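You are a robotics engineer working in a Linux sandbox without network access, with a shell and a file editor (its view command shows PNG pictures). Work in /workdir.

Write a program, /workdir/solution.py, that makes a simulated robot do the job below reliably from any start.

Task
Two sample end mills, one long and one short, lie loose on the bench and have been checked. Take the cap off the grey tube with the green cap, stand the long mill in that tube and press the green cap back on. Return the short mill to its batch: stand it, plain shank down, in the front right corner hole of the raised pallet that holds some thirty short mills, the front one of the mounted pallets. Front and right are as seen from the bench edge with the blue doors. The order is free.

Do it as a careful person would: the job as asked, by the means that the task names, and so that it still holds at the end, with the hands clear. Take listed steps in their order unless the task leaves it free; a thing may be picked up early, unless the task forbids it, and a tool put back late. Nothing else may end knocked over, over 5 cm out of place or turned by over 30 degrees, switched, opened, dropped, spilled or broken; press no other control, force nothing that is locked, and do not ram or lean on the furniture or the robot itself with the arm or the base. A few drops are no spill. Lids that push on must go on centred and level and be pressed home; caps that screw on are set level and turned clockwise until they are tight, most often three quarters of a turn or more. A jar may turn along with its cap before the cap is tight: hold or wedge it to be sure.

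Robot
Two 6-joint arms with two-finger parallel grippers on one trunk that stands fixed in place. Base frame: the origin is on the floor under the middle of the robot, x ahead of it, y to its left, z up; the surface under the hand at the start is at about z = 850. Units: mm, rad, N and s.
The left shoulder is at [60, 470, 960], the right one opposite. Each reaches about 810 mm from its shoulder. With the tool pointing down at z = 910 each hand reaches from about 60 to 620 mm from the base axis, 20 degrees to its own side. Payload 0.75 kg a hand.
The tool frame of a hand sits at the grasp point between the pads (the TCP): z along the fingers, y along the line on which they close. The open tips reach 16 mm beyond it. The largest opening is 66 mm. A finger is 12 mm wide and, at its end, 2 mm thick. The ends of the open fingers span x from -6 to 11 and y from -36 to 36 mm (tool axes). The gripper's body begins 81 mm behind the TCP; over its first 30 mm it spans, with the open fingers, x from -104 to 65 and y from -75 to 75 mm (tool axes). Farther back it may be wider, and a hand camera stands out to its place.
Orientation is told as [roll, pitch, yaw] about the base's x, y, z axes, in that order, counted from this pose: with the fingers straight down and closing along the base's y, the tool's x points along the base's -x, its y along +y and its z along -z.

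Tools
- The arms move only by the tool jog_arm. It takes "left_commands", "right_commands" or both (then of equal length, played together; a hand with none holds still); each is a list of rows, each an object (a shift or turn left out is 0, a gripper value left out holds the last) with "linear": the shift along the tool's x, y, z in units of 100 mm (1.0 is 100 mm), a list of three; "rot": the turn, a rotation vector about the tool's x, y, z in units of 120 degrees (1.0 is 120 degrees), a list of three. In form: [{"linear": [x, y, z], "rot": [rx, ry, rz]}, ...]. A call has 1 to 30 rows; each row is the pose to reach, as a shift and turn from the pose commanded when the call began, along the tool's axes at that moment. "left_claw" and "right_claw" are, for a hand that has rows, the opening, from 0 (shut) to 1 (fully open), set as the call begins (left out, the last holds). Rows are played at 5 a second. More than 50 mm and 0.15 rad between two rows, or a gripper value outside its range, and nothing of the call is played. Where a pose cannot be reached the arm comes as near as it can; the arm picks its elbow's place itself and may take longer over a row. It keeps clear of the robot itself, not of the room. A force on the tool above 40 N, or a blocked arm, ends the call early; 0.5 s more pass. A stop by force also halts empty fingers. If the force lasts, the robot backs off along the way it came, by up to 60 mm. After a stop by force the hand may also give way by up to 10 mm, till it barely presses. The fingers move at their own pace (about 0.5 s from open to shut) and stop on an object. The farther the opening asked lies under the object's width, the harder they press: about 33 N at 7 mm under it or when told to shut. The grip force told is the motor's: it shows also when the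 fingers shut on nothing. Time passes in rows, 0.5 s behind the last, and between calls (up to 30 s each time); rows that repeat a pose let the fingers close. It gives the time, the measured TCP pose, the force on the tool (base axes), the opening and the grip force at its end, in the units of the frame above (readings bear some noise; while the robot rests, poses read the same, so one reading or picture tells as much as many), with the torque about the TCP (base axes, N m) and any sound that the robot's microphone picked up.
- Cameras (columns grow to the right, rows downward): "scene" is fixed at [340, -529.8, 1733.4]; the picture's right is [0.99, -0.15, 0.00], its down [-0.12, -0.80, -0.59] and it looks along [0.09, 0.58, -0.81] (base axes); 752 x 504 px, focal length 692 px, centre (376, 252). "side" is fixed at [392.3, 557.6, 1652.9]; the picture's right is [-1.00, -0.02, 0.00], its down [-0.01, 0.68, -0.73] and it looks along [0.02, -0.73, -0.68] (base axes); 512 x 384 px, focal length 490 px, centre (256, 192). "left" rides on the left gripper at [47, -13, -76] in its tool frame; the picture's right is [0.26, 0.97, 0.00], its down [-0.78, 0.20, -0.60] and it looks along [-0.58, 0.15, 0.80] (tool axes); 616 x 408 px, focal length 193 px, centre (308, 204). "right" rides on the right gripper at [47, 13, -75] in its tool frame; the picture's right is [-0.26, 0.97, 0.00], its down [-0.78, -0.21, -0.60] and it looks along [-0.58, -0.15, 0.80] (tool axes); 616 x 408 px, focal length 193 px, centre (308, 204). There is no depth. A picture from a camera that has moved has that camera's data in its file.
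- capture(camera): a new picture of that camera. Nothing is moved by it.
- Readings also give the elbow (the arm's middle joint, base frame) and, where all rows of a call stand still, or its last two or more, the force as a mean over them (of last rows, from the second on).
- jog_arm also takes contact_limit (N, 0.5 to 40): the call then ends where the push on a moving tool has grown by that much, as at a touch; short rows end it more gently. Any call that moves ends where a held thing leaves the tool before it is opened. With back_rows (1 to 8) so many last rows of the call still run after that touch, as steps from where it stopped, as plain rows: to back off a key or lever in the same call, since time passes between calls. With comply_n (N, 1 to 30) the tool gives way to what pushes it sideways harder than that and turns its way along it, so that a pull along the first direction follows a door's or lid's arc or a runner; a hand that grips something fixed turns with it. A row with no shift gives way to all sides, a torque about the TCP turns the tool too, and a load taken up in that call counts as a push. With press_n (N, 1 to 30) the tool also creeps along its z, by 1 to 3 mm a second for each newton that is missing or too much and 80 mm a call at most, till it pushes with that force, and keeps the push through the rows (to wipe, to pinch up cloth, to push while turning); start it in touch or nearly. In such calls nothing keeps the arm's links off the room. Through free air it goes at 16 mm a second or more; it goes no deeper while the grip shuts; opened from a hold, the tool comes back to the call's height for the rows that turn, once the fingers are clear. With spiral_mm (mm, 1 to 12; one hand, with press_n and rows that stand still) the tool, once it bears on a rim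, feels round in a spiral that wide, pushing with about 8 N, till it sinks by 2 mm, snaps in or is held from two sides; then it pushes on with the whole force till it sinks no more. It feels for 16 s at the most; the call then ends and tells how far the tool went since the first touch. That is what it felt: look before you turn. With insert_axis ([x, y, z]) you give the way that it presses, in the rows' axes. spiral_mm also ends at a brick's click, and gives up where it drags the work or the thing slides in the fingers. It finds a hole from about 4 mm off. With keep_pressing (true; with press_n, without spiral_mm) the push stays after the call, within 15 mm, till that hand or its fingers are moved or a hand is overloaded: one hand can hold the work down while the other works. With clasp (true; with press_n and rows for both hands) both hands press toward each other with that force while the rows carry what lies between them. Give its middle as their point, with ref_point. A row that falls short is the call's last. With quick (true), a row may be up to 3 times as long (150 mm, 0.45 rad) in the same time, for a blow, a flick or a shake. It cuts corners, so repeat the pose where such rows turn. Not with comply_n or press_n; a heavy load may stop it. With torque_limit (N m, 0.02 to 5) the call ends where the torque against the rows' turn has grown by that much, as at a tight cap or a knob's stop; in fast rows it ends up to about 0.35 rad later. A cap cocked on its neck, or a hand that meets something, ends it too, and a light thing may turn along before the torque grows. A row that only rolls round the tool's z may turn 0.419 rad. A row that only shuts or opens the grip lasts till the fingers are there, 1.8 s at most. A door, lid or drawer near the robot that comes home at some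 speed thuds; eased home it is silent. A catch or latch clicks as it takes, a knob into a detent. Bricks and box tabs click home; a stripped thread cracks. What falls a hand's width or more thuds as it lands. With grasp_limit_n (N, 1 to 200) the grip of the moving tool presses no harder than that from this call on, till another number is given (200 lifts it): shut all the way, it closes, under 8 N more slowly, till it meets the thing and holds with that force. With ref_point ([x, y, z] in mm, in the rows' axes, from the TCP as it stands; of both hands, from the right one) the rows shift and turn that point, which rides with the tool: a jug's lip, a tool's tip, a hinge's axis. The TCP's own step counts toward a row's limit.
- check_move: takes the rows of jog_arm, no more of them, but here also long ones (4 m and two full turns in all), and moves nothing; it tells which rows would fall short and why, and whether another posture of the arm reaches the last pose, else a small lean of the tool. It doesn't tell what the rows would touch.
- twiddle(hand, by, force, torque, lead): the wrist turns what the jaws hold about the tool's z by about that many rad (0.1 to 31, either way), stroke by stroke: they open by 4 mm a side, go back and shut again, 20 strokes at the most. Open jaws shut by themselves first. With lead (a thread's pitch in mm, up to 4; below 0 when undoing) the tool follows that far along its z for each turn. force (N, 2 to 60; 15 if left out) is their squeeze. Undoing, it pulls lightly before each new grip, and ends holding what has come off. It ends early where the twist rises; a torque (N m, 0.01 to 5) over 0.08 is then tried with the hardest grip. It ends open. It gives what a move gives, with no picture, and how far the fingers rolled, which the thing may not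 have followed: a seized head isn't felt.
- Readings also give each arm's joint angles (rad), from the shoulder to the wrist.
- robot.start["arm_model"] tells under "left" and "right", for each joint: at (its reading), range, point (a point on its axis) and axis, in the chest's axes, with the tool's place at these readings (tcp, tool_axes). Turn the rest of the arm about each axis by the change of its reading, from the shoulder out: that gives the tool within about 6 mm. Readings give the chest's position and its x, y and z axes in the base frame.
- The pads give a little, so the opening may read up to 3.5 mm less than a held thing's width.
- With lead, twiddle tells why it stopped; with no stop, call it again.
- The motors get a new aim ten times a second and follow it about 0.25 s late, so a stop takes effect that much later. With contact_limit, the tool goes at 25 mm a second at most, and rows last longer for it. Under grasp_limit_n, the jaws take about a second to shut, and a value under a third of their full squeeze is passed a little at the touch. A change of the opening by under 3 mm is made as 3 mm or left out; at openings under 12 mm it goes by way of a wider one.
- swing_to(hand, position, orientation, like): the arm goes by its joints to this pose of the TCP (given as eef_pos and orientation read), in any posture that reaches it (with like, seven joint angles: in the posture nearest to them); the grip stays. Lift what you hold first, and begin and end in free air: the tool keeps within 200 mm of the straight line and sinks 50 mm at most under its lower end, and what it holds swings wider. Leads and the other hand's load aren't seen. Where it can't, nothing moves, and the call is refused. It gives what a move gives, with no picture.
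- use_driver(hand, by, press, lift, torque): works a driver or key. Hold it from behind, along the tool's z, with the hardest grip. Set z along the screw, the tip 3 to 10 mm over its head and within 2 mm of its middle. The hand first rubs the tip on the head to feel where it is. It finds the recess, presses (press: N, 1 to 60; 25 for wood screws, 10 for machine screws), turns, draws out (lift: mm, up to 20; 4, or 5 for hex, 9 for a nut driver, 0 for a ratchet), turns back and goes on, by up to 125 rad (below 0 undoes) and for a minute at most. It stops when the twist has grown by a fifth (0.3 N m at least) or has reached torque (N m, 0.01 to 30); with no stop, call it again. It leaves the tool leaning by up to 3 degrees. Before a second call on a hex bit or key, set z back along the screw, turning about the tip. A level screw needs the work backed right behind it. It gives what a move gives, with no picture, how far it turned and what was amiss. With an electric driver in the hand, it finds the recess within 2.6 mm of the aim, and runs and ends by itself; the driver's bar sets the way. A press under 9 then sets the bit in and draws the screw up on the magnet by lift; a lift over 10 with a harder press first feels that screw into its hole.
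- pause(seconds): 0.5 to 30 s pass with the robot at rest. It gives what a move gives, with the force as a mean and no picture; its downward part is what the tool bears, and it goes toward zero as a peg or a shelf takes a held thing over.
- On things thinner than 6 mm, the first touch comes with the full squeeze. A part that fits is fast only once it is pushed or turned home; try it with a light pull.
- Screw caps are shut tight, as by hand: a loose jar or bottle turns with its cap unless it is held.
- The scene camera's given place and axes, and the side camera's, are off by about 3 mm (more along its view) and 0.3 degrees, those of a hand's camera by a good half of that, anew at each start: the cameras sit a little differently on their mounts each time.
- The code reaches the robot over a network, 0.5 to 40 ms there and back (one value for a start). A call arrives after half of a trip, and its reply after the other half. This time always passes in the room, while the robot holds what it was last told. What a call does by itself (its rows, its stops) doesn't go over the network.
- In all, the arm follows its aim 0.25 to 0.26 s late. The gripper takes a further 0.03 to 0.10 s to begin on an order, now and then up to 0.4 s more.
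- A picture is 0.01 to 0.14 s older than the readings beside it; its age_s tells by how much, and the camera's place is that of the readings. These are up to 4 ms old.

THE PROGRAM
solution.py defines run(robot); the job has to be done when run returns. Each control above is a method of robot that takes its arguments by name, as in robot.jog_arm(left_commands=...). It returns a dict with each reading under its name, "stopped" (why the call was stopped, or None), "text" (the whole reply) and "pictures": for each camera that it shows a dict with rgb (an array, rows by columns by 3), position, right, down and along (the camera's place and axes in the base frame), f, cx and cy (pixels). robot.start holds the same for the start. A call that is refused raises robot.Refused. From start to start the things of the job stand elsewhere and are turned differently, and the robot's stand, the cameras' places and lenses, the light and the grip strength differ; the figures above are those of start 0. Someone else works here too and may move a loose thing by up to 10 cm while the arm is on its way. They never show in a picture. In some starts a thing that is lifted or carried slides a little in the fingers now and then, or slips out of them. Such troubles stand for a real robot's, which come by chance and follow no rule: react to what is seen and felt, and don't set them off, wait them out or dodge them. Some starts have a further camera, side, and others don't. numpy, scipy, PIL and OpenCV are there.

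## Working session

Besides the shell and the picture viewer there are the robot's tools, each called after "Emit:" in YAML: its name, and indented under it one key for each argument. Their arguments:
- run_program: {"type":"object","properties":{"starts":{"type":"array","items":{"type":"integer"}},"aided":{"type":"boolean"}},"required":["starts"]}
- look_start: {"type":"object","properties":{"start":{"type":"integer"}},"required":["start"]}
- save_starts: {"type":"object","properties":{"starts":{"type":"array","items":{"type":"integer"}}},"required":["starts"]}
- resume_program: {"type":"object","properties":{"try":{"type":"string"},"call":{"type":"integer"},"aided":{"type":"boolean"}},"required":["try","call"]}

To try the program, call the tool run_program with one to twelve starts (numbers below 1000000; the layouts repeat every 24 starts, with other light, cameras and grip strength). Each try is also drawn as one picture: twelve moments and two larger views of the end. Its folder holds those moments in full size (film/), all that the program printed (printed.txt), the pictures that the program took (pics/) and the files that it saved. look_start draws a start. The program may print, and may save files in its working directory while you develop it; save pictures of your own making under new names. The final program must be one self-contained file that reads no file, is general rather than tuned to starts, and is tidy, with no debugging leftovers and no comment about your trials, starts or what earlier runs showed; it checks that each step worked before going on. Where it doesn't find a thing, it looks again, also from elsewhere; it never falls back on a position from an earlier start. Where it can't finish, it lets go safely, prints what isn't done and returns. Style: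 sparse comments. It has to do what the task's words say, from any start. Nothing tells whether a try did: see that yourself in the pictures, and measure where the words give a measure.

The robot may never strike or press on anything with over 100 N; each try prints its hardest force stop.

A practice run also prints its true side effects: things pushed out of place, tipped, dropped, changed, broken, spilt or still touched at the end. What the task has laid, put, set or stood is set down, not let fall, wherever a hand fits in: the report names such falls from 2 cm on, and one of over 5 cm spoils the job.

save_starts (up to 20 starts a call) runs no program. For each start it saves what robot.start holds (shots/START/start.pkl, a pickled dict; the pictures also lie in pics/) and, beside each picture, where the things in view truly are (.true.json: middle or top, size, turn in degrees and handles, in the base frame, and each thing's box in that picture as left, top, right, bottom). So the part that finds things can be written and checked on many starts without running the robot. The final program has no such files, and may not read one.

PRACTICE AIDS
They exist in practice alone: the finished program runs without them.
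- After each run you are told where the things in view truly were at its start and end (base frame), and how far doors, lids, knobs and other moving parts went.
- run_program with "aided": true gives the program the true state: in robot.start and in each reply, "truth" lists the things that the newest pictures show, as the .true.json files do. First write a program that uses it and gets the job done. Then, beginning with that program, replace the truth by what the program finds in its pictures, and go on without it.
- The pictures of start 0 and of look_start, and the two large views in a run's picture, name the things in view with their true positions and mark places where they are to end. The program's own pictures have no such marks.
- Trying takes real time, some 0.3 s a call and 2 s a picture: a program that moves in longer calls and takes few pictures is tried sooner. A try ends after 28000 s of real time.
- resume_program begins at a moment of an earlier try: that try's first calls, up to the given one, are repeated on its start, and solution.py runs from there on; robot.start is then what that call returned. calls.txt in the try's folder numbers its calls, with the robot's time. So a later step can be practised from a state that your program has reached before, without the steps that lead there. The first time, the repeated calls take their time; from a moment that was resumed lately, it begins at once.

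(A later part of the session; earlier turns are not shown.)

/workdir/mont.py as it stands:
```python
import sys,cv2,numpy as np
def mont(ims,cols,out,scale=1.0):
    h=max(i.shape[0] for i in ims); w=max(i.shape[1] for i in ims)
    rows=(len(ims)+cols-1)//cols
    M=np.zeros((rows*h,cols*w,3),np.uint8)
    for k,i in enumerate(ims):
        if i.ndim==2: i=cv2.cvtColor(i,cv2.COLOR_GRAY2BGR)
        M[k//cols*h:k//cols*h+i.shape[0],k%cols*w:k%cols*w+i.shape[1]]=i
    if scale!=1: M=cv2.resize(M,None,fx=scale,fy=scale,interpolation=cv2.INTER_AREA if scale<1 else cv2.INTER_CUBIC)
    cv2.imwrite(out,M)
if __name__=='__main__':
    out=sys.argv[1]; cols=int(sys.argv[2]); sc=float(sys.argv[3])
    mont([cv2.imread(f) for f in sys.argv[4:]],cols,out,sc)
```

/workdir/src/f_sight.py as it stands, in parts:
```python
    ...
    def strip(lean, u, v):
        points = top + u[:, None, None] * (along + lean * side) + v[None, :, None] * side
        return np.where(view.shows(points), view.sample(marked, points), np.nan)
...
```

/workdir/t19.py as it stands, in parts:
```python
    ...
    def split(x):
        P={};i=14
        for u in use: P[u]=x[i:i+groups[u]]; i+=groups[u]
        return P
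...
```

```bash
cd /workdir
cat > chk_up.py <<'EOF'
import sys,glob,json,cv2,numpy as np,re
from mont import mont
H={4:(631,-107),22:(631,-107),23:(631,-107),0:(631,-157),1:(581,-57),2:(631,-157),3:(631,-107),18:(681,-107),21:(631,-157),11:(631,-107),10:(681,-107),
   5:(631,-57),6:(631,-57),7:(681,-107),8:(581,-157),9:(631,-107),12:(631,-107),13:(681,-107),14:(681,-107),15:(581,-107),16:(581,-107),17:(631,-57),19:(631,-57),20:(581,-107)}
ims=[]
for d in sys.argv[2:]:
    s=int(d.split('start')[1].strip('/')); h=np.r_[H[s%24],1040.]
    best=None
    for f in sorted(glob.glob(d+'/pics/*_left.json')):
        j=json.load(open(f)); 
        p=np.array(j['position']); v=h-p; r=np.linalg.norm(v); el=np.arcsin(-v[2]/r)
        q=np.array([v@np.array(j[k]) for k in('right','down','along')])
        if 160<r<260 and 0.3<el<0.85 and q[2]>0.9*r: best=(f,j,q)
    f,j,q=best; u=q[:2]/q[2]*j['f']+[j['cx'],j['cy']]
    im=cv2.imread(f[:-5]+'.png')
    up=np.array([j['right'][2],j['down'][2]]); ang=np.degrees(np.arctan2(up[0],-up[1]))
    M=cv2.getRotationMatrix2D(tuple(u),ang,3.0); M[:,2]+=np.array([150,170])-u
    c=cv2.warpAffine(im,M,(300,340),flags=cv2.INTER_CUBIC)
    c=(255*(c/255.)**0.7).astype(np.uint8)
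    cv2.putText(c,str(s),(5,20),0,0.7,(0,255,255),2); ims.append(c)
mont(ims,4,sys.argv[1])
EOF
python chk_up.py v/up.png runs/034_start* && python - <<'EOF'
import cv2
from mont import mont
mont([cv2.imread(f'runs/034_start{s}/film.png')[600:1000,0:640] for s in (118,227)],2,'v/ends.png',1.0)
EOF
```

```text
Traceback (most recent call last):
  File "/workdir/chk_up.py", line 14, in <module>
    f,j,q=best; u=q[:2]/q[2]*j['f']+[j['cx'],j['cy']]
    ^^^^^
TypeError: cannot unpack non-iterable NoneType object
```

View /workdir/v/up.png

```text
The path /workdir/v/up.png does not exist. Please provide a valid path.
```

View /workdir/v/ends.png

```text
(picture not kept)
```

```bash
cd /workdir && sed -i 's/q\[2\]>0.9\*r/q[2]>0.6*r/' chk_up.py && python chk_up.py v/up.png runs/034_start* && python - <<'EOF'
import cv2
from mont import mont
mont([cv2.imread(f'runs/034_start{s}/film.png')[600:1000,0:640] for s in (118,227)],2,'v/ends2.png',1.0)
EOF
ls -la v/up.png v/ends2.png
```

```text
-rw-r--r-- 1 agent agent  618378 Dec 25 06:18 v/ends2.png
-rw-r--r-- 1 agent agent 1846960 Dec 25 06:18 v/up.png
```

View /workdir/v/up.png

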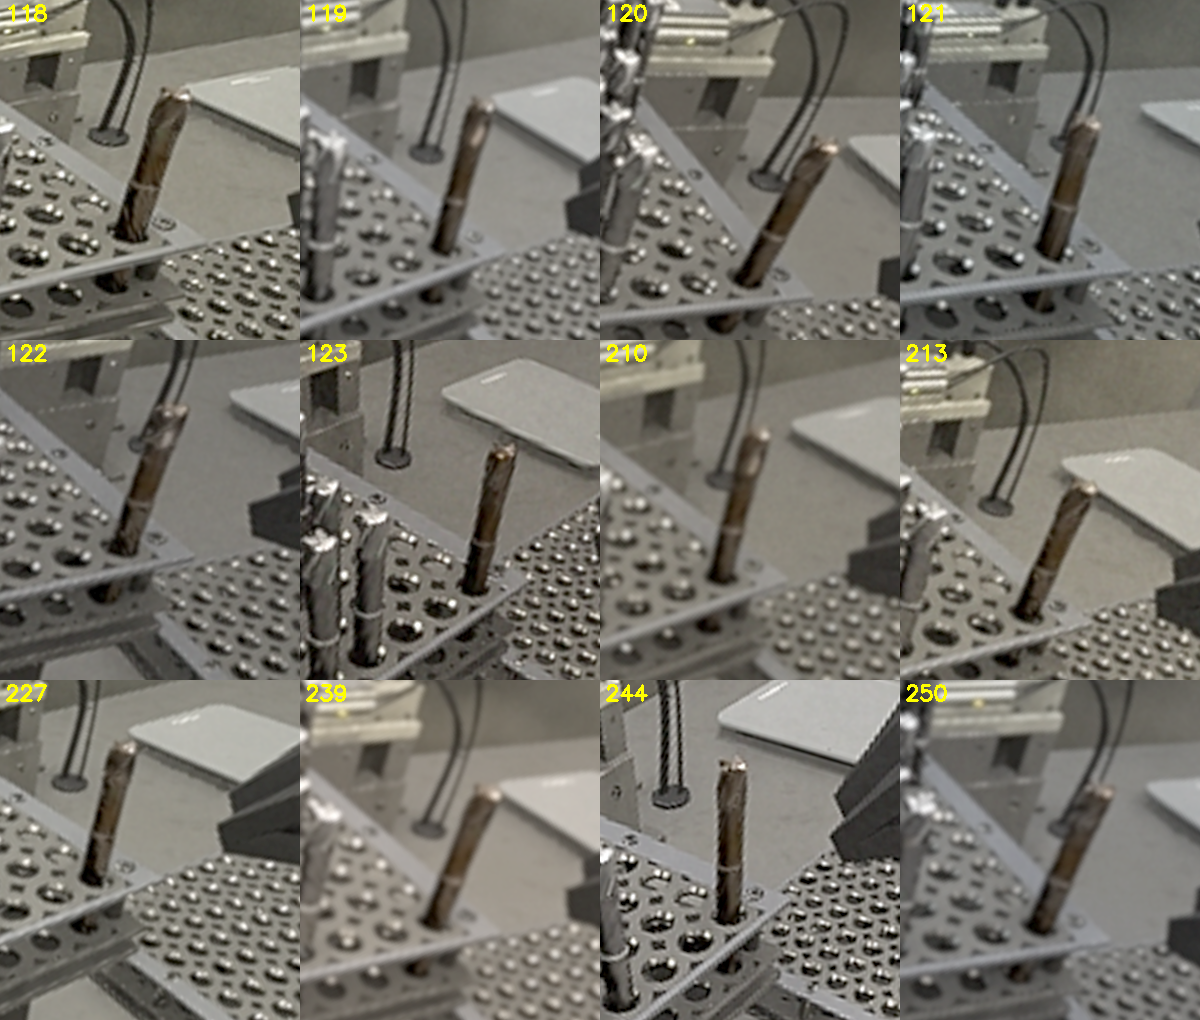

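View /workdir/v/ends2.png

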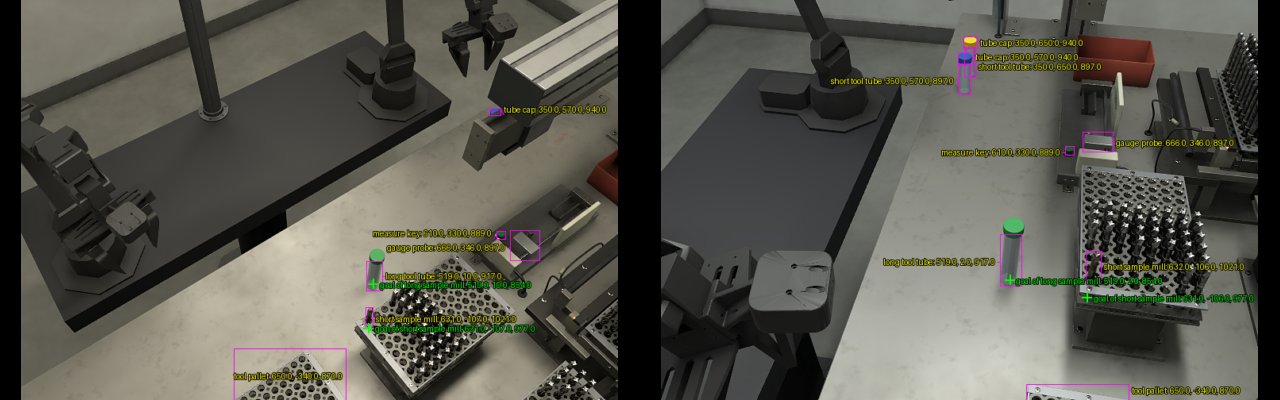

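Emit:
run_program:
  starts: [1013,1014,1015,1016,1020,1021,1022,1023,1024,1025,1027,1028]

```text
start 1013: the program ran to its end; ended at 419 s after 348 calls; force stops 0; side effects: none; picture: runs/035_start1013/film.png
truly, at the start (base frame, mm): long tool tube middle [333.0, 101.0, 917.0], turned 69.0 degrees; long sample mill middle [341.0, 200.0, 855.0], turned -90.0 degrees; tube top [333.0, 101.0, 854.0], turned 69.0 degrees; short sample mill middle [360.0, -70.0, 855.0], turned -90.0 degrees; front pallet front right hole top [631.0, -57.0, 977.0], turned -90.0 degrees; tube cap middle [333.0, 101.0, 980.0], turned 69.0 degrees; short end mill middle [631.0, 3.0, 1021.0], turned 157.0 degrees; short end mill middle [631.0, 23.0, 1021.0], turned -108.0 degrees; short end mill middle [631.0, 43.0, 1021.0], turned 136.0 degrees; short end mill middle [651.0, 4.0, 1021.0], turned -174.0 degrees; short end mill middle [651.0, 23.0, 1021.0], turned 79.0 degrees; short end mill middle [651.0, 43.0, 1021.0], turned 82.0 degrees; short end mill middle [671.0, 3.0, 1021.0], turned -128.0 degrees; short end mill middle [671.0, 23.0, 1021.0], turned 44.0 degrees; short end mill middle [671.0, 43.0, 1021.0], turned 147.0 degrees; short end mill middle [691.0, -17.0, 1021.0], turned 159.0 degrees
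truly, at the end (base frame, mm): long tool tube middle [332.0, 96.0, 917.0], turned 71.0 degrees; long sample mill middle [336.0, 99.0, 918.0], turned 48.0 degrees; tube top [332.0, 95.0, 854.0], turned 71.0 degrees; short sample mill middle [630.0, -57.0, 1021.0], turned -131.0 degrees; front pallet front right hole top [631.0, -57.0, 977.0], turned -90.0 degrees; tube cap middle [350.0, 620.0, 940.0], turned -90.0 degrees; short tool tube middle [350.0, 620.0, 897.0], turned -90.0 degrees; tube cap middle [350.0, 700.0, 940.0], turned -90.0 degrees; tube cap middle [332.0, 96.0, 980.0], turned 69.0 degrees; measure key middle [610.0, 380.0, 889.0], slid to -0.0 (shut 0.0, open 4.0); short tool tube middle [350.0, 700.0, 897.0], turned -90.0 degrees; gauge probe middle [666.0, 396.0, 897.0], slid to 0.0 (shut 0.0, open 80.0); pulse key middle [596.0, -625.0, 909.0], slid to -0.0 (shut 0.0, open 4.0)
truly, parts that move: measure key slides from 0 (shut) to 4 (open) mm: -0 at the start, -0 to -0 on the way, -0 at the end; gauge probe slides from 0 (shut) to 80 (open) mm: 0 at the start, 0 to 0 on the way, 0 at the end; pulse key slides from 0 (shut) to 4 (open) mm: -0 at the start, -0 to -0 on the way, -0 at the end
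Setback: the short mill is not where it was.

start 1014: the program ran to its end; ended at 445 s after 358 calls; force stops 0; side effects: none; picture: runs/035_start1014/film.png
truly, at the start (base frame, mm): long tool tube middle [461.0, 75.0, 917.0], turned 86.0 degrees; long sample mill middle [341.0, 200.0, 855.0], turned -90.0 degrees; tube top [461.0, 75.0, 854.0], turned 86.0 degrees; short sample mill middle [361.0, -70.0, 855.0], turned -90.0 degrees; front pallet front right hole top [631.0, -57.0, 977.0], turned -90.0 degrees; tube cap middle [461.0, 75.0, 980.0], turned 86.0 degrees; short end mill middle [631.0, 43.0, 1021.0], turned 136.0 degrees; short end mill middle [631.0, 23.0, 1021.0], turned -108.0 degrees; short end mill middle [631.0, 4.0, 1021.0], turned 157.0 degrees; short end mill middle [651.0, 44.0, 1021.0], turned 82.0 degrees; pulse key middle [596.0, -625.0, 909.0], slid to -0.0 (shut 0.0, open 4.0); short end mill middle [651.0, 23.0, 1021.0], turned 79.0 degrees; short end mill middle [651.0, 4.0, 1021.0], turned -174.0 degrees; short end mill middle [671.0, 43.0, 1021.0], turned 147.0 degrees; short end mill middle [671.0, 24.0, 1021.0], turned 44.0 degrees; short end mill middle [671.0, 4.0, 1021.0], turned -128.0 degrees
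truly, at the end (base frame, mm): long tool tube middle [460.0, 75.0, 917.0], turned 88.0 degrees; long sample mill middle [462.0, 74.0, 918.0], turned 59.0 degrees; tube top [459.0, 75.0, 854.0], turned 88.0 degrees; short sample mill middle [631.0, -56.0, 1021.0], turned 126.0 degrees; front pallet front right hole top [631.0, -56.0, 977.0], turned -90.0 degrees; tube cap middle [350.0, 620.0, 940.0], turned -90.0 degrees; short tool tube middle [350.0, 620.0, 897.0], turned -90.0 degrees; tube cap middle [350.0, 700.0, 940.0], turned -90.0 degrees; measure key middle [610.0, 380.0, 889.0], slid to -0.0 (shut 0.0, open 4.0); tube cap middle [460.0, 75.0, 980.0], turned 86.0 degrees; short tool tube middle [350.0, 700.0, 897.0], turned -90.0 degrees; pulse key middle [596.0, -625.0, 909.0], slid to -0.0 (shut 0.0, open 4.0); gauge probe middle [666.0, 396.0, 897.0], slid to 0.0 (shut 0.0, open 80.0)
truly, parts that move: pulse key slides from 0 (shut) to 4 (open) mm: -0 at the start, -0 to -0 on the way, -0 at the end; measure key slides from 0 (shut) to 4 (open) mm: -0 at the start, -0 to -0 on the way, -0 at the end; gauge probe slides from 0 (shut) to 80 (open) mm: 0 at the start, 0 to 0 on the way, 0 at the end
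Setback: the long mill is not where it was.
Setback: the left arm was stopped: stopped in row 6 (left hand): the held thing left the tool; the commanded pose is now the measured one.

start 1015: the program ran to its end; ended at 415 s after 340 calls; force stops 0; side effects: none; picture: runs/035_start1015/film.png
truly, at the start (base frame, mm): long tool tube middle [384.0, -17.0, 917.0], turned -22.0 degrees; long sample mill middle [391.0, 150.0, 855.0], turned -90.0 degrees; tube top [384.0, -17.0, 854.0], turned -22.0 degrees; short sample mill middle [410.0, -120.0, 855.0], turned -90.0 degrees; front pallet front right hole top [681.0, -107.0, 977.0], turned -90.0 degrees; tube cap middle [384.0, -17.0, 980.0], turned -22.0 degrees; short end mill middle [681.0, -47.0, 1021.0], turned 157.0 degrees; short end mill middle [681.0, -27.0, 1021.0], turned -108.0 degrees; short end mill middle [681.0, -7.0, 1021.0], turned 136.0 degrees
truly, at the end (base frame, mm): long tool tube middle [384.0, -18.0, 917.0], turned -22.0 degrees; long sample mill middle [386.0, -19.0, 918.0], turned 36.0 degrees; tube top [384.0, -17.0, 854.0], turned -22.0 degrees; short sample mill middle [681.0, -106.0, 1021.0], turned -35.0 degrees; front pallet front right hole top [681.0, -107.0, 977.0], turned -90.0 degrees; tube cap middle [400.0, 570.0, 940.0], turned -90.0 degrees; short tool tube middle [400.0, 570.0, 897.0], turned -90.0 degrees; tube cap middle [400.0, 650.0, 940.0], turned -90.0 degrees; short tool tube middle [400.0, 650.0, 897.0], turned -90.0 degrees; measure key middle [660.0, 330.0, 889.0], slid to -0.0 (shut 0.0, open 4.0); tube cap middle [384.0, -18.0, 980.0], turned -23.0 degrees
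truly, parts that move: measure key slides from 0 (shut) to 4 (open) mm: -0 at the start, -0 to -0 on the way, -0 at the end; axis carriage slides from 0 (shut) to 490 (open) mm: 0 at the start, 0 to 0 on the way, 0 at the end; gauge probe slides from 0 (shut) to 80 (open) mm: 0 at the start, 0 to 0 on the way, 0 at the end
Setback: the short mill is not where it was.

start 1016: the program ran to its end; ended at 383 s after 303 calls; force stops 0; side effects: none; picture: runs/035_start1016/film.png
truly, at the start (base frame, mm): long tool tube middle [312.0, -61.0, 917.0], turned 94.0 degrees; long sample mill middle [291.0, 100.0, 855.0], turned -90.0 degrees; tube top [312.0, -61.0, 854.0], turned 94.0 degrees; short sample mill middle [311.0, -170.0, 855.0], turned -90.0 degrees; front pallet front right hole top [581.0, -157.0, 977.0], turned -90.0 degrees; tube cap middle [312.0, -61.0, 980.0], turned 94.0 degrees; tube cap middle [300.0, 520.0, 940.0], turned -90.0 degrees; tube cap middle [300.0, 600.0, 940.0], turned -90.0 degrees; short tool tube middle [300.0, 520.0, 897.0], turned -90.0 degrees; short tool tube middle [300.0, 600.0, 897.0], turned -90.0 degrees; axis carriage middle [504.0, 660.0, 1313.0], slid to 0.0 (shut 0.0, open 490.0); short end mill middle [581.0, -96.0, 1021.0], turned 157.0 degrees; short end mill middle [581.0, -77.0, 1021.0], turned -108.0 degrees; short end mill middle [581.0, -57.0, 1021.0], turned 136.0 degrees; short end mill middle [601.0, -96.0, 1021.0], turned -174.0 degrees; short end mill middle [601.0, -77.0, 1021.0], turned 79.0 degrees
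truly, at the end (base frame, mm): long tool tube middle [310.0, -62.0, 917.0], turned 96.0 degrees; long sample mill middle [312.0, -61.0, 918.0], turned 24.0 degrees; tube top [310.0, -62.0, 854.0], turned 96.0 degrees; short sample mill middle [582.0, -157.0, 1021.0], turned 117.0 degrees; front pallet front right hole top [581.0, -156.0, 977.0], turned -90.0 degrees; tube cap middle [300.0, 520.0, 940.0], turned -90.0 degrees; tube cap middle [300.0, 600.0, 940.0], turned -90.0 degrees; short tool tube middle [300.0, 520.0, 897.0], turned -90.0 degrees; axis carriage middle [504.0, 660.0, 1313.0], slid to 0.0 (shut 0.0, open 490.0); short tool tube middle [300.0, 600.0, 897.0], turned -90.0 degrees; measure key middle [560.0, 280.0, 889.0], slid to -0.0 (shut 0.0, open 4.0); tool pallet middle [600.0, -390.0, 870.0], turned -90.0 degrees; tube cap middle [310.0, -62.0, 980.0], turned 93.0 degrees; gauge probe middle [616.0, 296.0, 897.0], slid to 0.0 (shut 0.0, open 80.0); short end mill middle [581.0, -96.0, 1021.0], turned 157.0 degrees; short end mill middle [601.0, -96.0, 1021.0], turned -174.0 degrees
truly, parts that move: axis carriage slides from 0 (shut) to 490 (open) mm: 0 at the start, 0 to 0 on the way, 0 at the end; measure key slides from 0 (shut) to 4 (open) mm: -0 at the start, -0 to -0 on the way, -0 at the end; gauge probe slides from 0 (shut) to 80 (open) mm: 0 at the start, 0 to 0 on the way, 0 at the end

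start 1020: the program ran to its end; ended at 402 s after 324 calls; force stops 0; side effects: none; picture: runs/035_start1020/film.png
truly, at the start (base frame, mm): long tool tube middle [428.0, 2.0, 917.0], turned -141.0 degrees; long sample mill middle [341.0, 150.0, 855.0], turned -90.0 degrees; tube top [428.0, 2.0, 854.0], turned -141.0 degrees; short sample mill middle [360.0, -120.0, 855.0], turned -90.0 degrees; front pallet front right hole top [631.0, -107.0, 977.0], turned -90.0 degrees; tube cap middle [428.0, 2.0, 980.0], turned -141.0 degrees; short end mill middle [631.0, -7.0, 1021.0], turned 136.0 degrees; short end mill middle [631.0, -27.0, 1021.0], turned -108.0 degrees; short end mill middle [631.0, -47.0, 1021.0], turned 157.0 degrees; short end mill middle [651.0, -7.0, 1021.0], turned 82.0 degrees; short end mill middle [651.0, -27.0, 1021.0], turned 79.0 degrees; short end mill middle [651.0, -46.0, 1021.0], turned -174.0 degrees; short end mill middle [671.0, -7.0, 1021.0], turned 147.0 degrees; short end mill middle [671.0, -27.0, 1021.0], turned 44.0 degrees; short end mill middle [671.0, -47.0, 1021.0], turned -128.0 degrees; short end mill middle [691.0, -7.0, 1021.0], turned 86.0 degrees
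truly, at the end (base frame, mm): long tool tube middle [427.0, 1.0, 917.0], turned -141.0 degrees; long sample mill middle [429.0, 2.0, 918.0], turned 29.0 degrees; tube top [427.0, 1.0, 854.0], turned -141.0 degrees; short sample mill middle [631.0, -107.0, 1021.0], turned 121.0 degrees; front pallet front right hole top [631.0, -107.0, 977.0], turned -90.0 degrees; tube cap middle [350.0, 570.0, 940.0], turned -90.0 degrees; short tool tube middle [350.0, 570.0, 897.0], turned -90.0 degrees; tube cap middle [350.0, 650.0, 940.0], turned -90.0 degrees; short tool tube middle [350.0, 650.0, 897.0], turned -90.0 degrees; measure key middle [610.0, 330.0, 889.0], slid to -0.0 (shut 0.0, open 4.0); gauge probe middle [666.0, 346.0, 897.0], slid to 0.0 (shut 0.0, open 80.0); tool pallet middle [650.0, -340.0, 870.0], turned -90.0 degrees
truly, parts that move: measure key slides from 0 (shut) to 4 (open) mm: -0 at the start, -0 to -0 on the way, -0 at the end; gauge probe slides from 0 (shut) to 80 (open) mm: 0 at the start, 0 to 0 on the way, 0 at the end

start 1021: the program ran to its end; ended at 476 s after 372 calls; force stops 0; side effects: none; picture: runs/035_start1021/film.png
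truly, at the start (base frame, mm): long tool tube middle [571.0, 128.0, 917.0], turned 144.0 degrees; long sample mill middle [391.0, 150.0, 855.0], turned -90.0 degrees; tube top [571.0, 128.0, 854.0], turned 144.0 degrees; short sample mill middle [411.0, -120.0, 855.0], turned -90.0 degrees; front pallet front right hole top [681.0, -107.0, 977.0], turned -90.0 degrees; tube cap middle [400.0, 650.0, 940.0], turned -90.0 degrees; tube cap middle [400.0, 570.0, 940.0], turned -90.0 degrees; short tool tube middle [400.0, 650.0, 897.0], turned -90.0 degrees; short tool tube middle [400.0, 570.0, 897.0], turned -90.0 degrees; air valve middle [409.0, 925.0, 1000.0], turned to 90.0 degrees (shut 0.0, open 90.0); tube cap middle [571.0, 128.0, 980.0], turned 144.0 degrees; short end mill middle [681.0, -46.0, 1021.0], turned 157.0 degrees; short end mill middle [681.0, -27.0, 1021.0], turned -108.0 degrees; short end mill middle [681.0, -7.0, 1021.0], turned 136.0 degrees
truly, at the end (base frame, mm): long tool tube middle [572.0, 129.0, 917.0], turned 144.0 degrees; long sample mill middle [569.0, 124.0, 918.0], turned 51.0 degrees; tube top [572.0, 129.0, 854.0], turned 144.0 degrees; short sample mill middle [681.0, -106.0, 1021.0], turned 131.0 degrees; front pallet front right hole top [681.0, -106.0, 977.0], turned -90.0 degrees; tube cap middle [400.0, 570.0, 940.0], turned -90.0 degrees; short tool tube middle [400.0, 570.0, 897.0], turned -90.0 degrees; tube cap middle [400.0, 650.0, 940.0], turned -90.0 degrees; short tool tube middle [400.0, 650.0, 897.0], turned -90.0 degrees; tube cap middle [572.0, 129.0, 980.0], turned 143.0 degrees; measure key middle [660.0, 330.0, 889.0], slid to -0.0 (shut 0.0, open 4.0)
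truly, parts that move: air valve turns from 0 (shut) to 90 (open) degrees: 90 at the start, 90 to 90 on the way, 90 at the end; measure key slides from 0 (shut) to 4 (open) mm: -0 at the start, -0 to -0 on the way, -0 at the end; gauge probe slides from 0 (shut) to 80 (open) mm: 0 at the start, 0 to 0 on the way, 0 at the end

start 1022: the program ran to its end; ended at 432 s after 351 calls; force stops 0; side effects: none; picture: runs/035_start1022/film.png
truly, at the start (base frame, mm): long tool tube middle [521.0, 55.0, 917.0], turned 105.0 degrees; long sample mill middle [391.0, 150.0, 855.0], turned -90.0 degrees; tube top [521.0, 55.0, 854.0], turned 105.0 degrees; short sample mill middle [410.0, -120.0, 855.0], turned -90.0 degrees; front pallet front right hole top [681.0, -107.0, 977.0], turned -90.0 degrees; tube cap middle [521.0, 55.0, 980.0], turned 105.0 degrees; short end mill middle [681.0, -7.0, 1021.0], turned 136.0 degrees; short end mill middle [681.0, -27.0, 1021.0], turned -108.0 degrees
truly, at the end (base frame, mm): long tool tube middle [522.0, 57.0, 917.0], turned 104.0 degrees; long sample mill middle [522.0, 57.0, 918.0], turned 50.0 degrees; tube top [522.0, 57.0, 854.0], turned 104.0 degrees; short sample mill middle [681.0, -107.0, 1021.0], turned 72.0 degrees; front pallet front right hole top [681.0, -107.0, 977.0], turned -90.0 degrees; tube cap middle [400.0, 570.0, 940.0], turned -90.0 degrees; short tool tube middle [400.0, 570.0, 897.0], turned -90.0 degrees; tube cap middle [400.0, 650.0, 940.0], turned -90.0 degrees; short tool tube middle [400.0, 650.0, 897.0], turned -90.0 degrees; measure key middle [660.0, 330.0, 889.0], slid to -0.0 (shut 0.0, open 4.0); tube cap middle [522.0, 57.0, 980.0], turned 106.0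 degrees
truly, parts that move: measure key slides from 0 (shut) to 4 (open) mm: -0 at the start, -0 to -0 on the way, -0 at the end; axis carriage slides from 0 (shut) to 490 (open) mm: 0 at the start, 0 to 0 on the way, 0 at the end; gauge probe slides from 0 (shut) to 80 (open) mm: 0 at the start, 0 to 0 on the way, 0 at the end
Setback: the short mill is not where it was.
Setback: the right arm was stopped: stopped in row 7 (right hand): the held thing left the tool; the commanded pose is now the measured one.

start 1023: the program ran to its end; ended at 458 s after 356 calls; force stops 0; side effects: none; picture: runs/035_start1023/film.png
truly, at the start (base frame, mm): long tool tube middle [456.0, -78.0, 917.0], turned 87.0 degrees; long sample mill middle [291.0, 150.0, 855.0], turned -90.0 degrees; tube top [456.0, -78.0, 854.0], turned 87.0 degrees; short sample mill middle [311.0, -120.0, 855.0], turned -90.0 degrees; front pallet front right hole top [581.0, -107.0, 977.0], turned -90.0 degrees; tube cap middle [300.0, 570.0, 940.0], turned -90.0 degrees; tube cap middle [456.0, -78.0, 980.0], turned 87.0 degrees; tube cap middle [300.0, 650.0, 940.0], turned -90.0 degrees; short tool tube middle [300.0, 570.0, 897.0], turned -90.0 degrees; short tool tube middle [300.0, 650.0, 897.0], turned -90.0 degrees; short end mill middle [581.0, -46.0, 1021.0], turned 157.0 degrees; short end mill middle [581.0, -27.0, 1021.0], turned -108.0 degrees; short end mill middle [581.0, -7.0, 1021.0], turned 136.0 degrees; short end mill middle [601.0, -46.0, 1021.0], turned -174.0 degrees; short end mill middle [601.0, -27.0, 1021.0], turned 79.0 degrees; short end mill middle [601.0, -6.0, 1021.0], turned 82.0 degrees
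truly, at the end (base frame, mm): long tool tube middle [454.0, -77.0, 917.0], turned 84.0 degrees; long sample mill middle [456.0, -79.0, 918.0], turned 43.0 degrees; tube top [454.0, -77.0, 854.0], turned 84.0 degrees; short sample mill middle [582.0, -107.0, 1021.0], turned 114.0 degrees; front pallet front right hole top [581.0, -106.0, 977.0], turned -90.0 degrees; tube cap middle [300.0, 570.0, 940.0], turned -90.0 degrees; short tool tube middle [300.0, 570.0, 897.0], turned -90.0 degrees; tube cap middle [300.0, 650.0, 940.0], turned -90.0 degrees; measure key middle [560.0, 330.0, 889.0], slid to -0.0 (shut 0.0, open 4.0); short tool tube middle [300.0, 650.0, 897.0], turned -90.0 degrees; gauge probe middle [616.0, 346.0, 897.0], slid to 0.0 (shut 0.0, open 80.0); tube cap middle [454.0, -77.0, 980.0], turned 80.0 degrees; tool pallet middle [600.0, -340.0, 870.0], turned -90.0 degrees; pulse key middle [546.0, -675.0, 909.0], slid to -0.0 (shut 0.0, open 4.0)
truly, parts that move: measure key slides from 0 (shut) to 4 (open) mm: -0 at the start, -0 to -0 on the way, -0 at the end; gauge probe slides from 0 (shut) to 80 (open) mm: 0 at the start, 0 to 0 on the way, 0 at the end; pulse key slides from 0 (shut) to 4 (open) mm: -0 at the start, -0 to -0 on the way, -0 at the end
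Setback: the right arm was stopped: stopped in row 6 (right hand): the held thing left the tool; the commanded pose is now the measured one.

start 1024: the program ran to its end; ended at 402 s after 329 calls; force stops 0; side effects: none; picture: runs/035_start1024/film.png
truly, at the start (base frame, mm): long tool tube middle [278.0, 2.0, 917.0], turned 107.0 degrees; long sample mill middle [291.0, 150.0, 855.0], turned -90.0 degrees; tube top [278.0, 2.0, 854.0], turned 107.0 degrees; short sample mill middle [311.0, -120.0, 855.0], turned -90.0 degrees; front pallet front right hole top [581.0, -107.0, 977.0], turned -90.0 degrees; tube cap middle [278.0, 2.0, 980.0], turned 107.0 degrees; short end mill middle [581.0, -7.0, 1021.0], turned 136.0 degrees; short end mill middle [581.0, -27.0, 1021.0], turned -108.0 degrees; short end mill middle [581.0, -46.0, 1021.0], turned 157.0 degrees; short end mill middle [601.0, -6.0, 1021.0], turned 82.0 degrees; short end mill middle [601.0, -27.0, 1021.0], turned 79.0 degrees; short end mill middle [601.0, -46.0, 1021.0], turned -174.0 degrees; short end mill middle [621.0, -7.0, 1021.0], turned 147.0 degrees; short end mill middle [621.0, -26.0, 1021.0], turned 44.0 degrees; short end mill middle [621.0, -46.0, 1021.0], turned -128.0 degrees; short end mill middle [641.0, -7.0, 1021.0], turned 86.0 degrees
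truly, at the end (base frame, mm): long tool tube middle [279.0, -3.0, 917.0], turned 106.0 degrees; long sample mill middle [283.0, -2.0, 918.0], turned 22.0 degrees; tube top [279.0, -3.0, 854.0], turned 106.0 degrees; short sample mill middle [581.0, -107.0, 1021.0], turned 136.0 degrees; front pallet front right hole top [581.0, -106.0, 977.0], turned -90.0 degrees; tube cap middle [300.0, 570.0, 940.0], turned -90.0 degrees; short tool tube middle [300.0, 570.0, 897.0], turned -90.0 degrees; tube cap middle [300.0, 650.0, 940.0], turned -90.0 degrees; measure key middle [560.0, 330.0, 889.0], slid to -0.0 (shut 0.0, open 4.0); short tool tube middle [300.0, 650.0, 897.0], turned -90.0 degrees; gauge probe middle [616.0, 346.0, 897.0], slid to 0.0 (shut 0.0, open 80.0); tool pallet middle [600.0, -340.0, 870.0], turned -90.0 degrees; pulse key middle [546.0, -675.0, 909.0], slid to -0.0 (shut 0.0, open 4.0)
truly, parts that move: measure key slides from 0 (shut) to 4 (open) mm: -0 at the start, -0 to -0 on the way, -0 at the end; gauge probe slides from 0 (shut) to 80 (open) mm: 0 at the start, 0 to 0 on the way, 0 at the end; axis carriage slides from 0 (shut) to 490 (open) mm: 0 at the start, 0 to 0 on the way, 0 at the end; pulse key slides from 0 (shut) to 4 (open) mm: -0 at the start, -0 to -0 on the way, -0 at the end

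start 1025: the program ran to its end; ended at 393 s after 314 calls; force stops 0; side effects: none; picture: runs/035_start1025/film.png
truly, at the start (base frame, mm): long tool tube middle [443.0, 173.0, 917.0], turned -133.0 degrees; long sample mill middle [341.0, 200.0, 855.0], turned -90.0 degrees; tube top [443.0, 173.0, 854.0], turned -133.0 degrees; short sample mill middle [361.0, -70.0, 855.0], turned -90.0 degrees; front pallet front right hole top [631.0, -57.0, 977.0], turned -90.0 degrees; tube cap middle [443.0, 173.0, 980.0], turned -133.0 degrees; pulse key middle [596.0, -625.0, 909.0], slid to -0.0 (shut 0.0, open 4.0); short end mill middle [631.0, 43.0, 1021.0], turned 136.0 degrees; short end mill middle [631.0, 23.0, 1021.0], turned -108.0 degrees; short end mill middle [651.0, 44.0, 1021.0], turned 82.0 degrees; short end mill middle [631.0, 4.0, 1021.0], turned 157.0 degrees; short end mill middle [651.0, 23.0, 1021.0], turned 79.0 degrees
truly, at the end (base frame, mm): long tool tube middle [443.0, 172.0, 917.0], turned -134.0 degrees; long sample mill middle [447.0, 169.0, 918.0], turned 63.0 degrees; tube top [443.0, 172.0, 854.0], turned -134.0 degrees; short sample mill middle [632.0, -56.0, 1021.0], turned 140.0 degrees; front pallet front right hole top [631.0, -56.0, 977.0], turned -90.0 degrees; tube cap middle [350.0, 620.0, 940.0], turned -90.0 degrees; tube cap middle [443.0, 172.0, 980.0], turned -139.0 degrees; short tool tube middle [350.0, 620.0, 897.0], turned -90.0 degrees; tube cap middle [350.0, 700.0, 940.0], turned -90.0 degrees; measure key middle [610.0, 380.0, 889.0], slid to -0.0 (shut 0.0, open 4.0); short tool tube middle [350.0, 700.0, 897.0], turned -90.0 degrees; pulse key middle [596.0, -625.0, 909.0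], slid to -0.0 (shut 0.0, open 4.0); gauge probe middle [666.0, 396.0, 897.0], slid to 0.0 (shut 0.0, open 80.0)
truly, parts that move: pulse key slides from 0 (shut) to 4 (open) mm: -0 at the start, -0 to -0 on the way, -0 at the end; measure key slides from 0 (shut) to 4 (open) mm: -0 at the start, -0 to -0 on the way, -0 at the end; gauge probe slides from 0 (shut) to 80 (open) mm: 0 at the start, 0 to 0 on the way, 0 at the end; axis carriage slides from 0 (shut) to 490 (open) mm: 0 at the start, 0 to 0 on the way, 0 at the end
Setback: the short mill is not where it was.

start 1027: the program ran to its end; ended at 391 s after 317 calls; force stops 0; side effects: none; picture: runs/035_start1027/film.png
truly, at the start (base frame, mm): long tool tube middle [511.0, 125.0, 917.0], turned -67.0 degrees; long sample mill middle [341.0, 200.0, 855.0], turned -90.0 degrees; tube top [511.0, 125.0, 854.0], turned -67.0 degrees; short sample mill middle [361.0, -70.0, 855.0], turned -90.0 degrees; front pallet front right hole top [631.0, -57.0, 977.0], turned -90.0 degrees; tube cap middle [511.0, 125.0, 980.0], turned -67.0 degrees; short end mill middle [631.0, 43.0, 1021.0], turned 136.0 degrees; short end mill middle [631.0, 23.0, 1021.0], turned -108.0 degrees; short end mill middle [631.0, 4.0, 1021.0], turned 157.0 degrees; short end mill middle [651.0, 44.0, 1021.0], turned 82.0 degrees; short end mill middle [651.0, 23.0, 1021.0], turned 79.0 degrees; short end mill middle [651.0, 4.0, 1021.0], turned -174.0 degrees; short end mill middle [671.0, 43.0, 1021.0], turned 147.0 degrees; pulse key middle [596.0, -625.0, 909.0], slid to -0.0 (shut 0.0, open 4.0); short end mill middle [671.0, 24.0, 1021.0], turned 44.0 degrees; short end mill middle [671.0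, 4.0, 1021.0], turned -128.0 degrees
truly, at the end (base frame, mm): long tool tube middle [513.0, 126.0, 917.0], turned -67.0 degrees; long sample mill middle [511.0, 124.0, 918.0], turned 50.0 degrees; tube top [513.0, 126.0, 854.0], turned -67.0 degrees; short sample mill middle [632.0, -57.0, 1021.0], turned 126.0 degrees; front pallet front right hole top [631.0, -56.0, 977.0], turned -90.0 degrees; tube cap middle [350.0, 620.0, 940.0], turned -90.0 degrees; short tool tube middle [350.0, 620.0, 897.0], turned -90.0 degrees; tube cap middle [350.0, 700.0, 940.0], turned -90.0 degrees; tube cap middle [513.0, 126.0, 980.0], turned -66.0 degrees; measure key middle [610.0, 380.0, 889.0], slid to -0.0 (shut 0.0, open 4.0); short tool tube middle [350.0, 700.0, 897.0], turned -90.0 degrees; gauge probe middle [666.0, 396.0, 897.0], slid to 0.0 (shut 0.0, open 80.0); pulse key middle [596.0, -625.0, 909.0], slid to -0.0 (shut 0.0, open 4.0)
truly, parts that move: pulse key slides from 0 (shut) to 4 (open) mm: -0 at the start, -0 to -0 on the way, -0 at the end; measure key slides from 0 (shut) to 4 (open) mm: -0 at the start, -0 to -0 on the way, -0 at the end; gauge probe slides from 0 (shut) to 80 (open) mm: 0 at the start, 0 to 0 on the way, 0 at the end

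start 1028: the program ran to its end; ended at 420 s after 336 calls; force stops 0; side effects: none; picture: runs/035_start1028/film.png
truly, at the start (base frame, mm): long tool tube middle [264.0, 71.0, 917.0], turned -12.0 degrees; long sample mill middle [291.0, 150.0, 855.0], turned -90.0 degrees; tube top [264.0, 71.0, 854.0], turned -12.0 degrees; short sample mill middle [311.0, -120.0, 855.0], turned -90.0 degrees; front pallet front right hole top [581.0, -107.0, 977.0], turned -90.0 degrees; tube cap middle [264.0, 71.0, 980.0], turned -12.0 degrees; short end mill middle [581.0, -46.0, 1021.0], turned 157.0 degrees; short end mill middle [581.0, -27.0, 1021.0], turned -108.0 degrees; short end mill middle [581.0, -7.0, 1021.0], turned 136.0 degrees; short end mill middle [601.0, -46.0, 1021.0], turned -174.0 degrees; short end mill middle [601.0, -27.0, 1021.0], turned 79.0 degrees; short end mill middle [601.0, -6.0, 1021.0], turned 82.0 degrees; short end mill middle [621.0, -46.0, 1021.0], turned -128.0 degrees; short end mill middle [621.0, -26.0, 1021.0], turned 44.0 degrees; short end mill middle [621.0, -7.0, 1021.0], turned 147.0 degrees; short end mill middle [641.0, -67.0, 1021.0], turned 159.0 degrees
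truly, at the end (base frame, mm): long tool tube middle [267.0, 73.0, 917.0], turned -11.0 degrees; long sample mill middle [267.0, 72.0, 918.0], turned 25.0 degrees; tube top [267.0, 73.0, 854.0], turned -11.0 degrees; short sample mill middle [582.0, -106.0, 1021.0], turned 126.0 degrees; front pallet front right hole top [581.0, -106.0, 977.0], turned -90.0 degrees; tube cap middle [300.0, 570.0, 940.0], turned -90.0 degrees; short tool tube middle [300.0, 570.0, 897.0], turned -90.0 degrees; tube cap middle [300.0, 650.0, 940.0], turned -90.0 degrees; measure key middle [560.0, 330.0, 889.0], slid to -0.0 (shut 0.0, open 4.0); short tool tube middle [300.0, 650.0, 897.0], turned -90.0 degrees; gauge probe middle [616.0, 346.0, 897.0], slid to 0.0 (shut 0.0, open 80.0); tube cap middle [267.0, 73.0, 980.0], turned -12.0 degrees; tool pallet middle [600.0, -340.0, 870.0], turned -90.0 degrees; pulse key middle [546.0, -675.0, 909.0], slid to -0.0 (shut 0.0, open 4.0)
truly, parts that move: measure key slides from 0 (shut) to 4 (open) mm: -0 at the start, -0 to -0 on the way, -0 at the end; gauge probe slides from 0 (shut) to 80 (open) mm: 0 at the start, 0 to 0 on the way, 0 at the end; axis carriage slides from 0 (shut) to 490 (open) mm: 0 at the start, 0 to 0 on the way, 0 at the end; pulse key slides from 0 (shut) to 4 (open) mm: -0 at the start, -0 to -0 on the way, -0 at the end
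```

```bash
cd /workdir
python chk_up.py v/up2.png runs/035_start* && python - <<'EOF'
import cv2
from mont import mont
mont([cv2.imread(f'runs/035_start{s}/film.png')[600:1000,0:640] for s in (1020,1024)],2,'v/ends3.png',1.0)
EOF
cmp solution.py runs/035_start1028/solution.py && cmp solution.py runs/034_start118/solution.py && echo same
echo "moved: $(grep -l 'not where it was' runs/03[45]_*/printed.txt | wc -l)  slipped: $(grep -l 'left the tool\|slipped' runs/03[45]_*/printed.txt | wc -l)  notdone: $(grep -l 'Not done' runs/03[2345]_*/printed.txt | wc -l)"; cat runs/03[45]_*/printed.txt | cut -c1-60 | sort | uniq -c
```

```text
same
moved: 9  slipped: 4  notdone: 0
      2 Setback: the left arm was stopped: stopped in row 6 (left ha
      2 Setback: the long mill is not where it was.
      1 Setback: the right arm was stopped: stopped in row 6 (right 
      1 Setback: the right arm was stopped: stopped in row 7 (right 
      7 Setback: the short mill is not where it was.
```

View /workdir/v/up2.png

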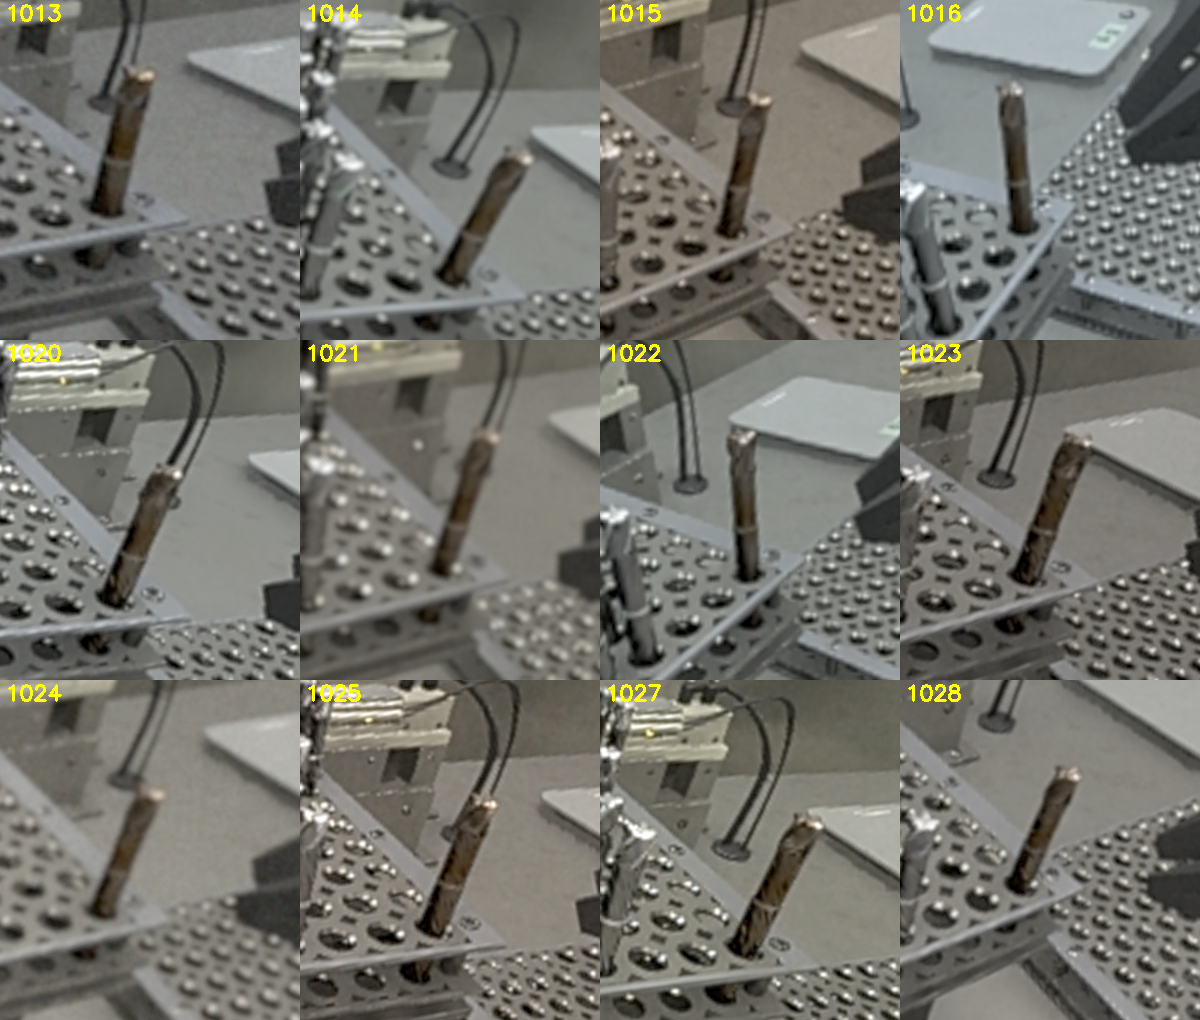

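View /workdir/v/ends3.png

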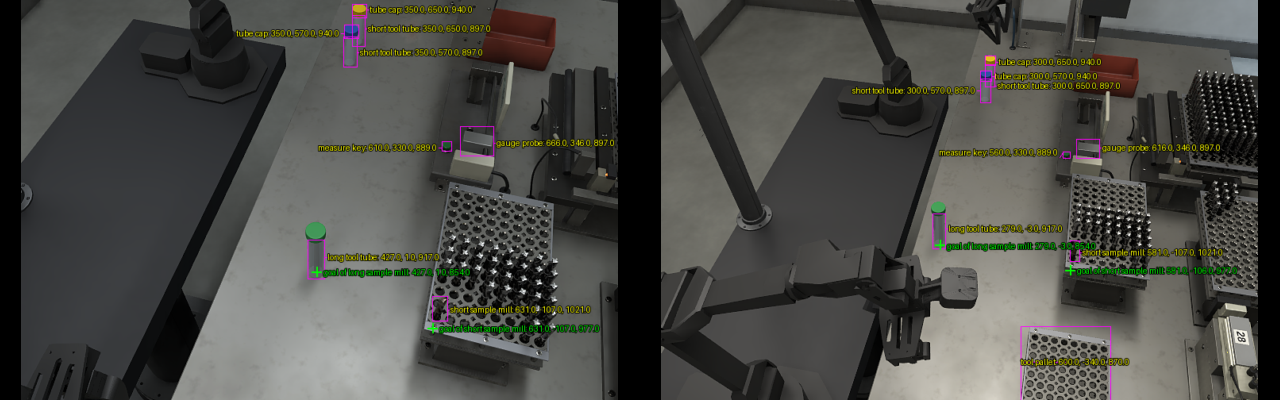

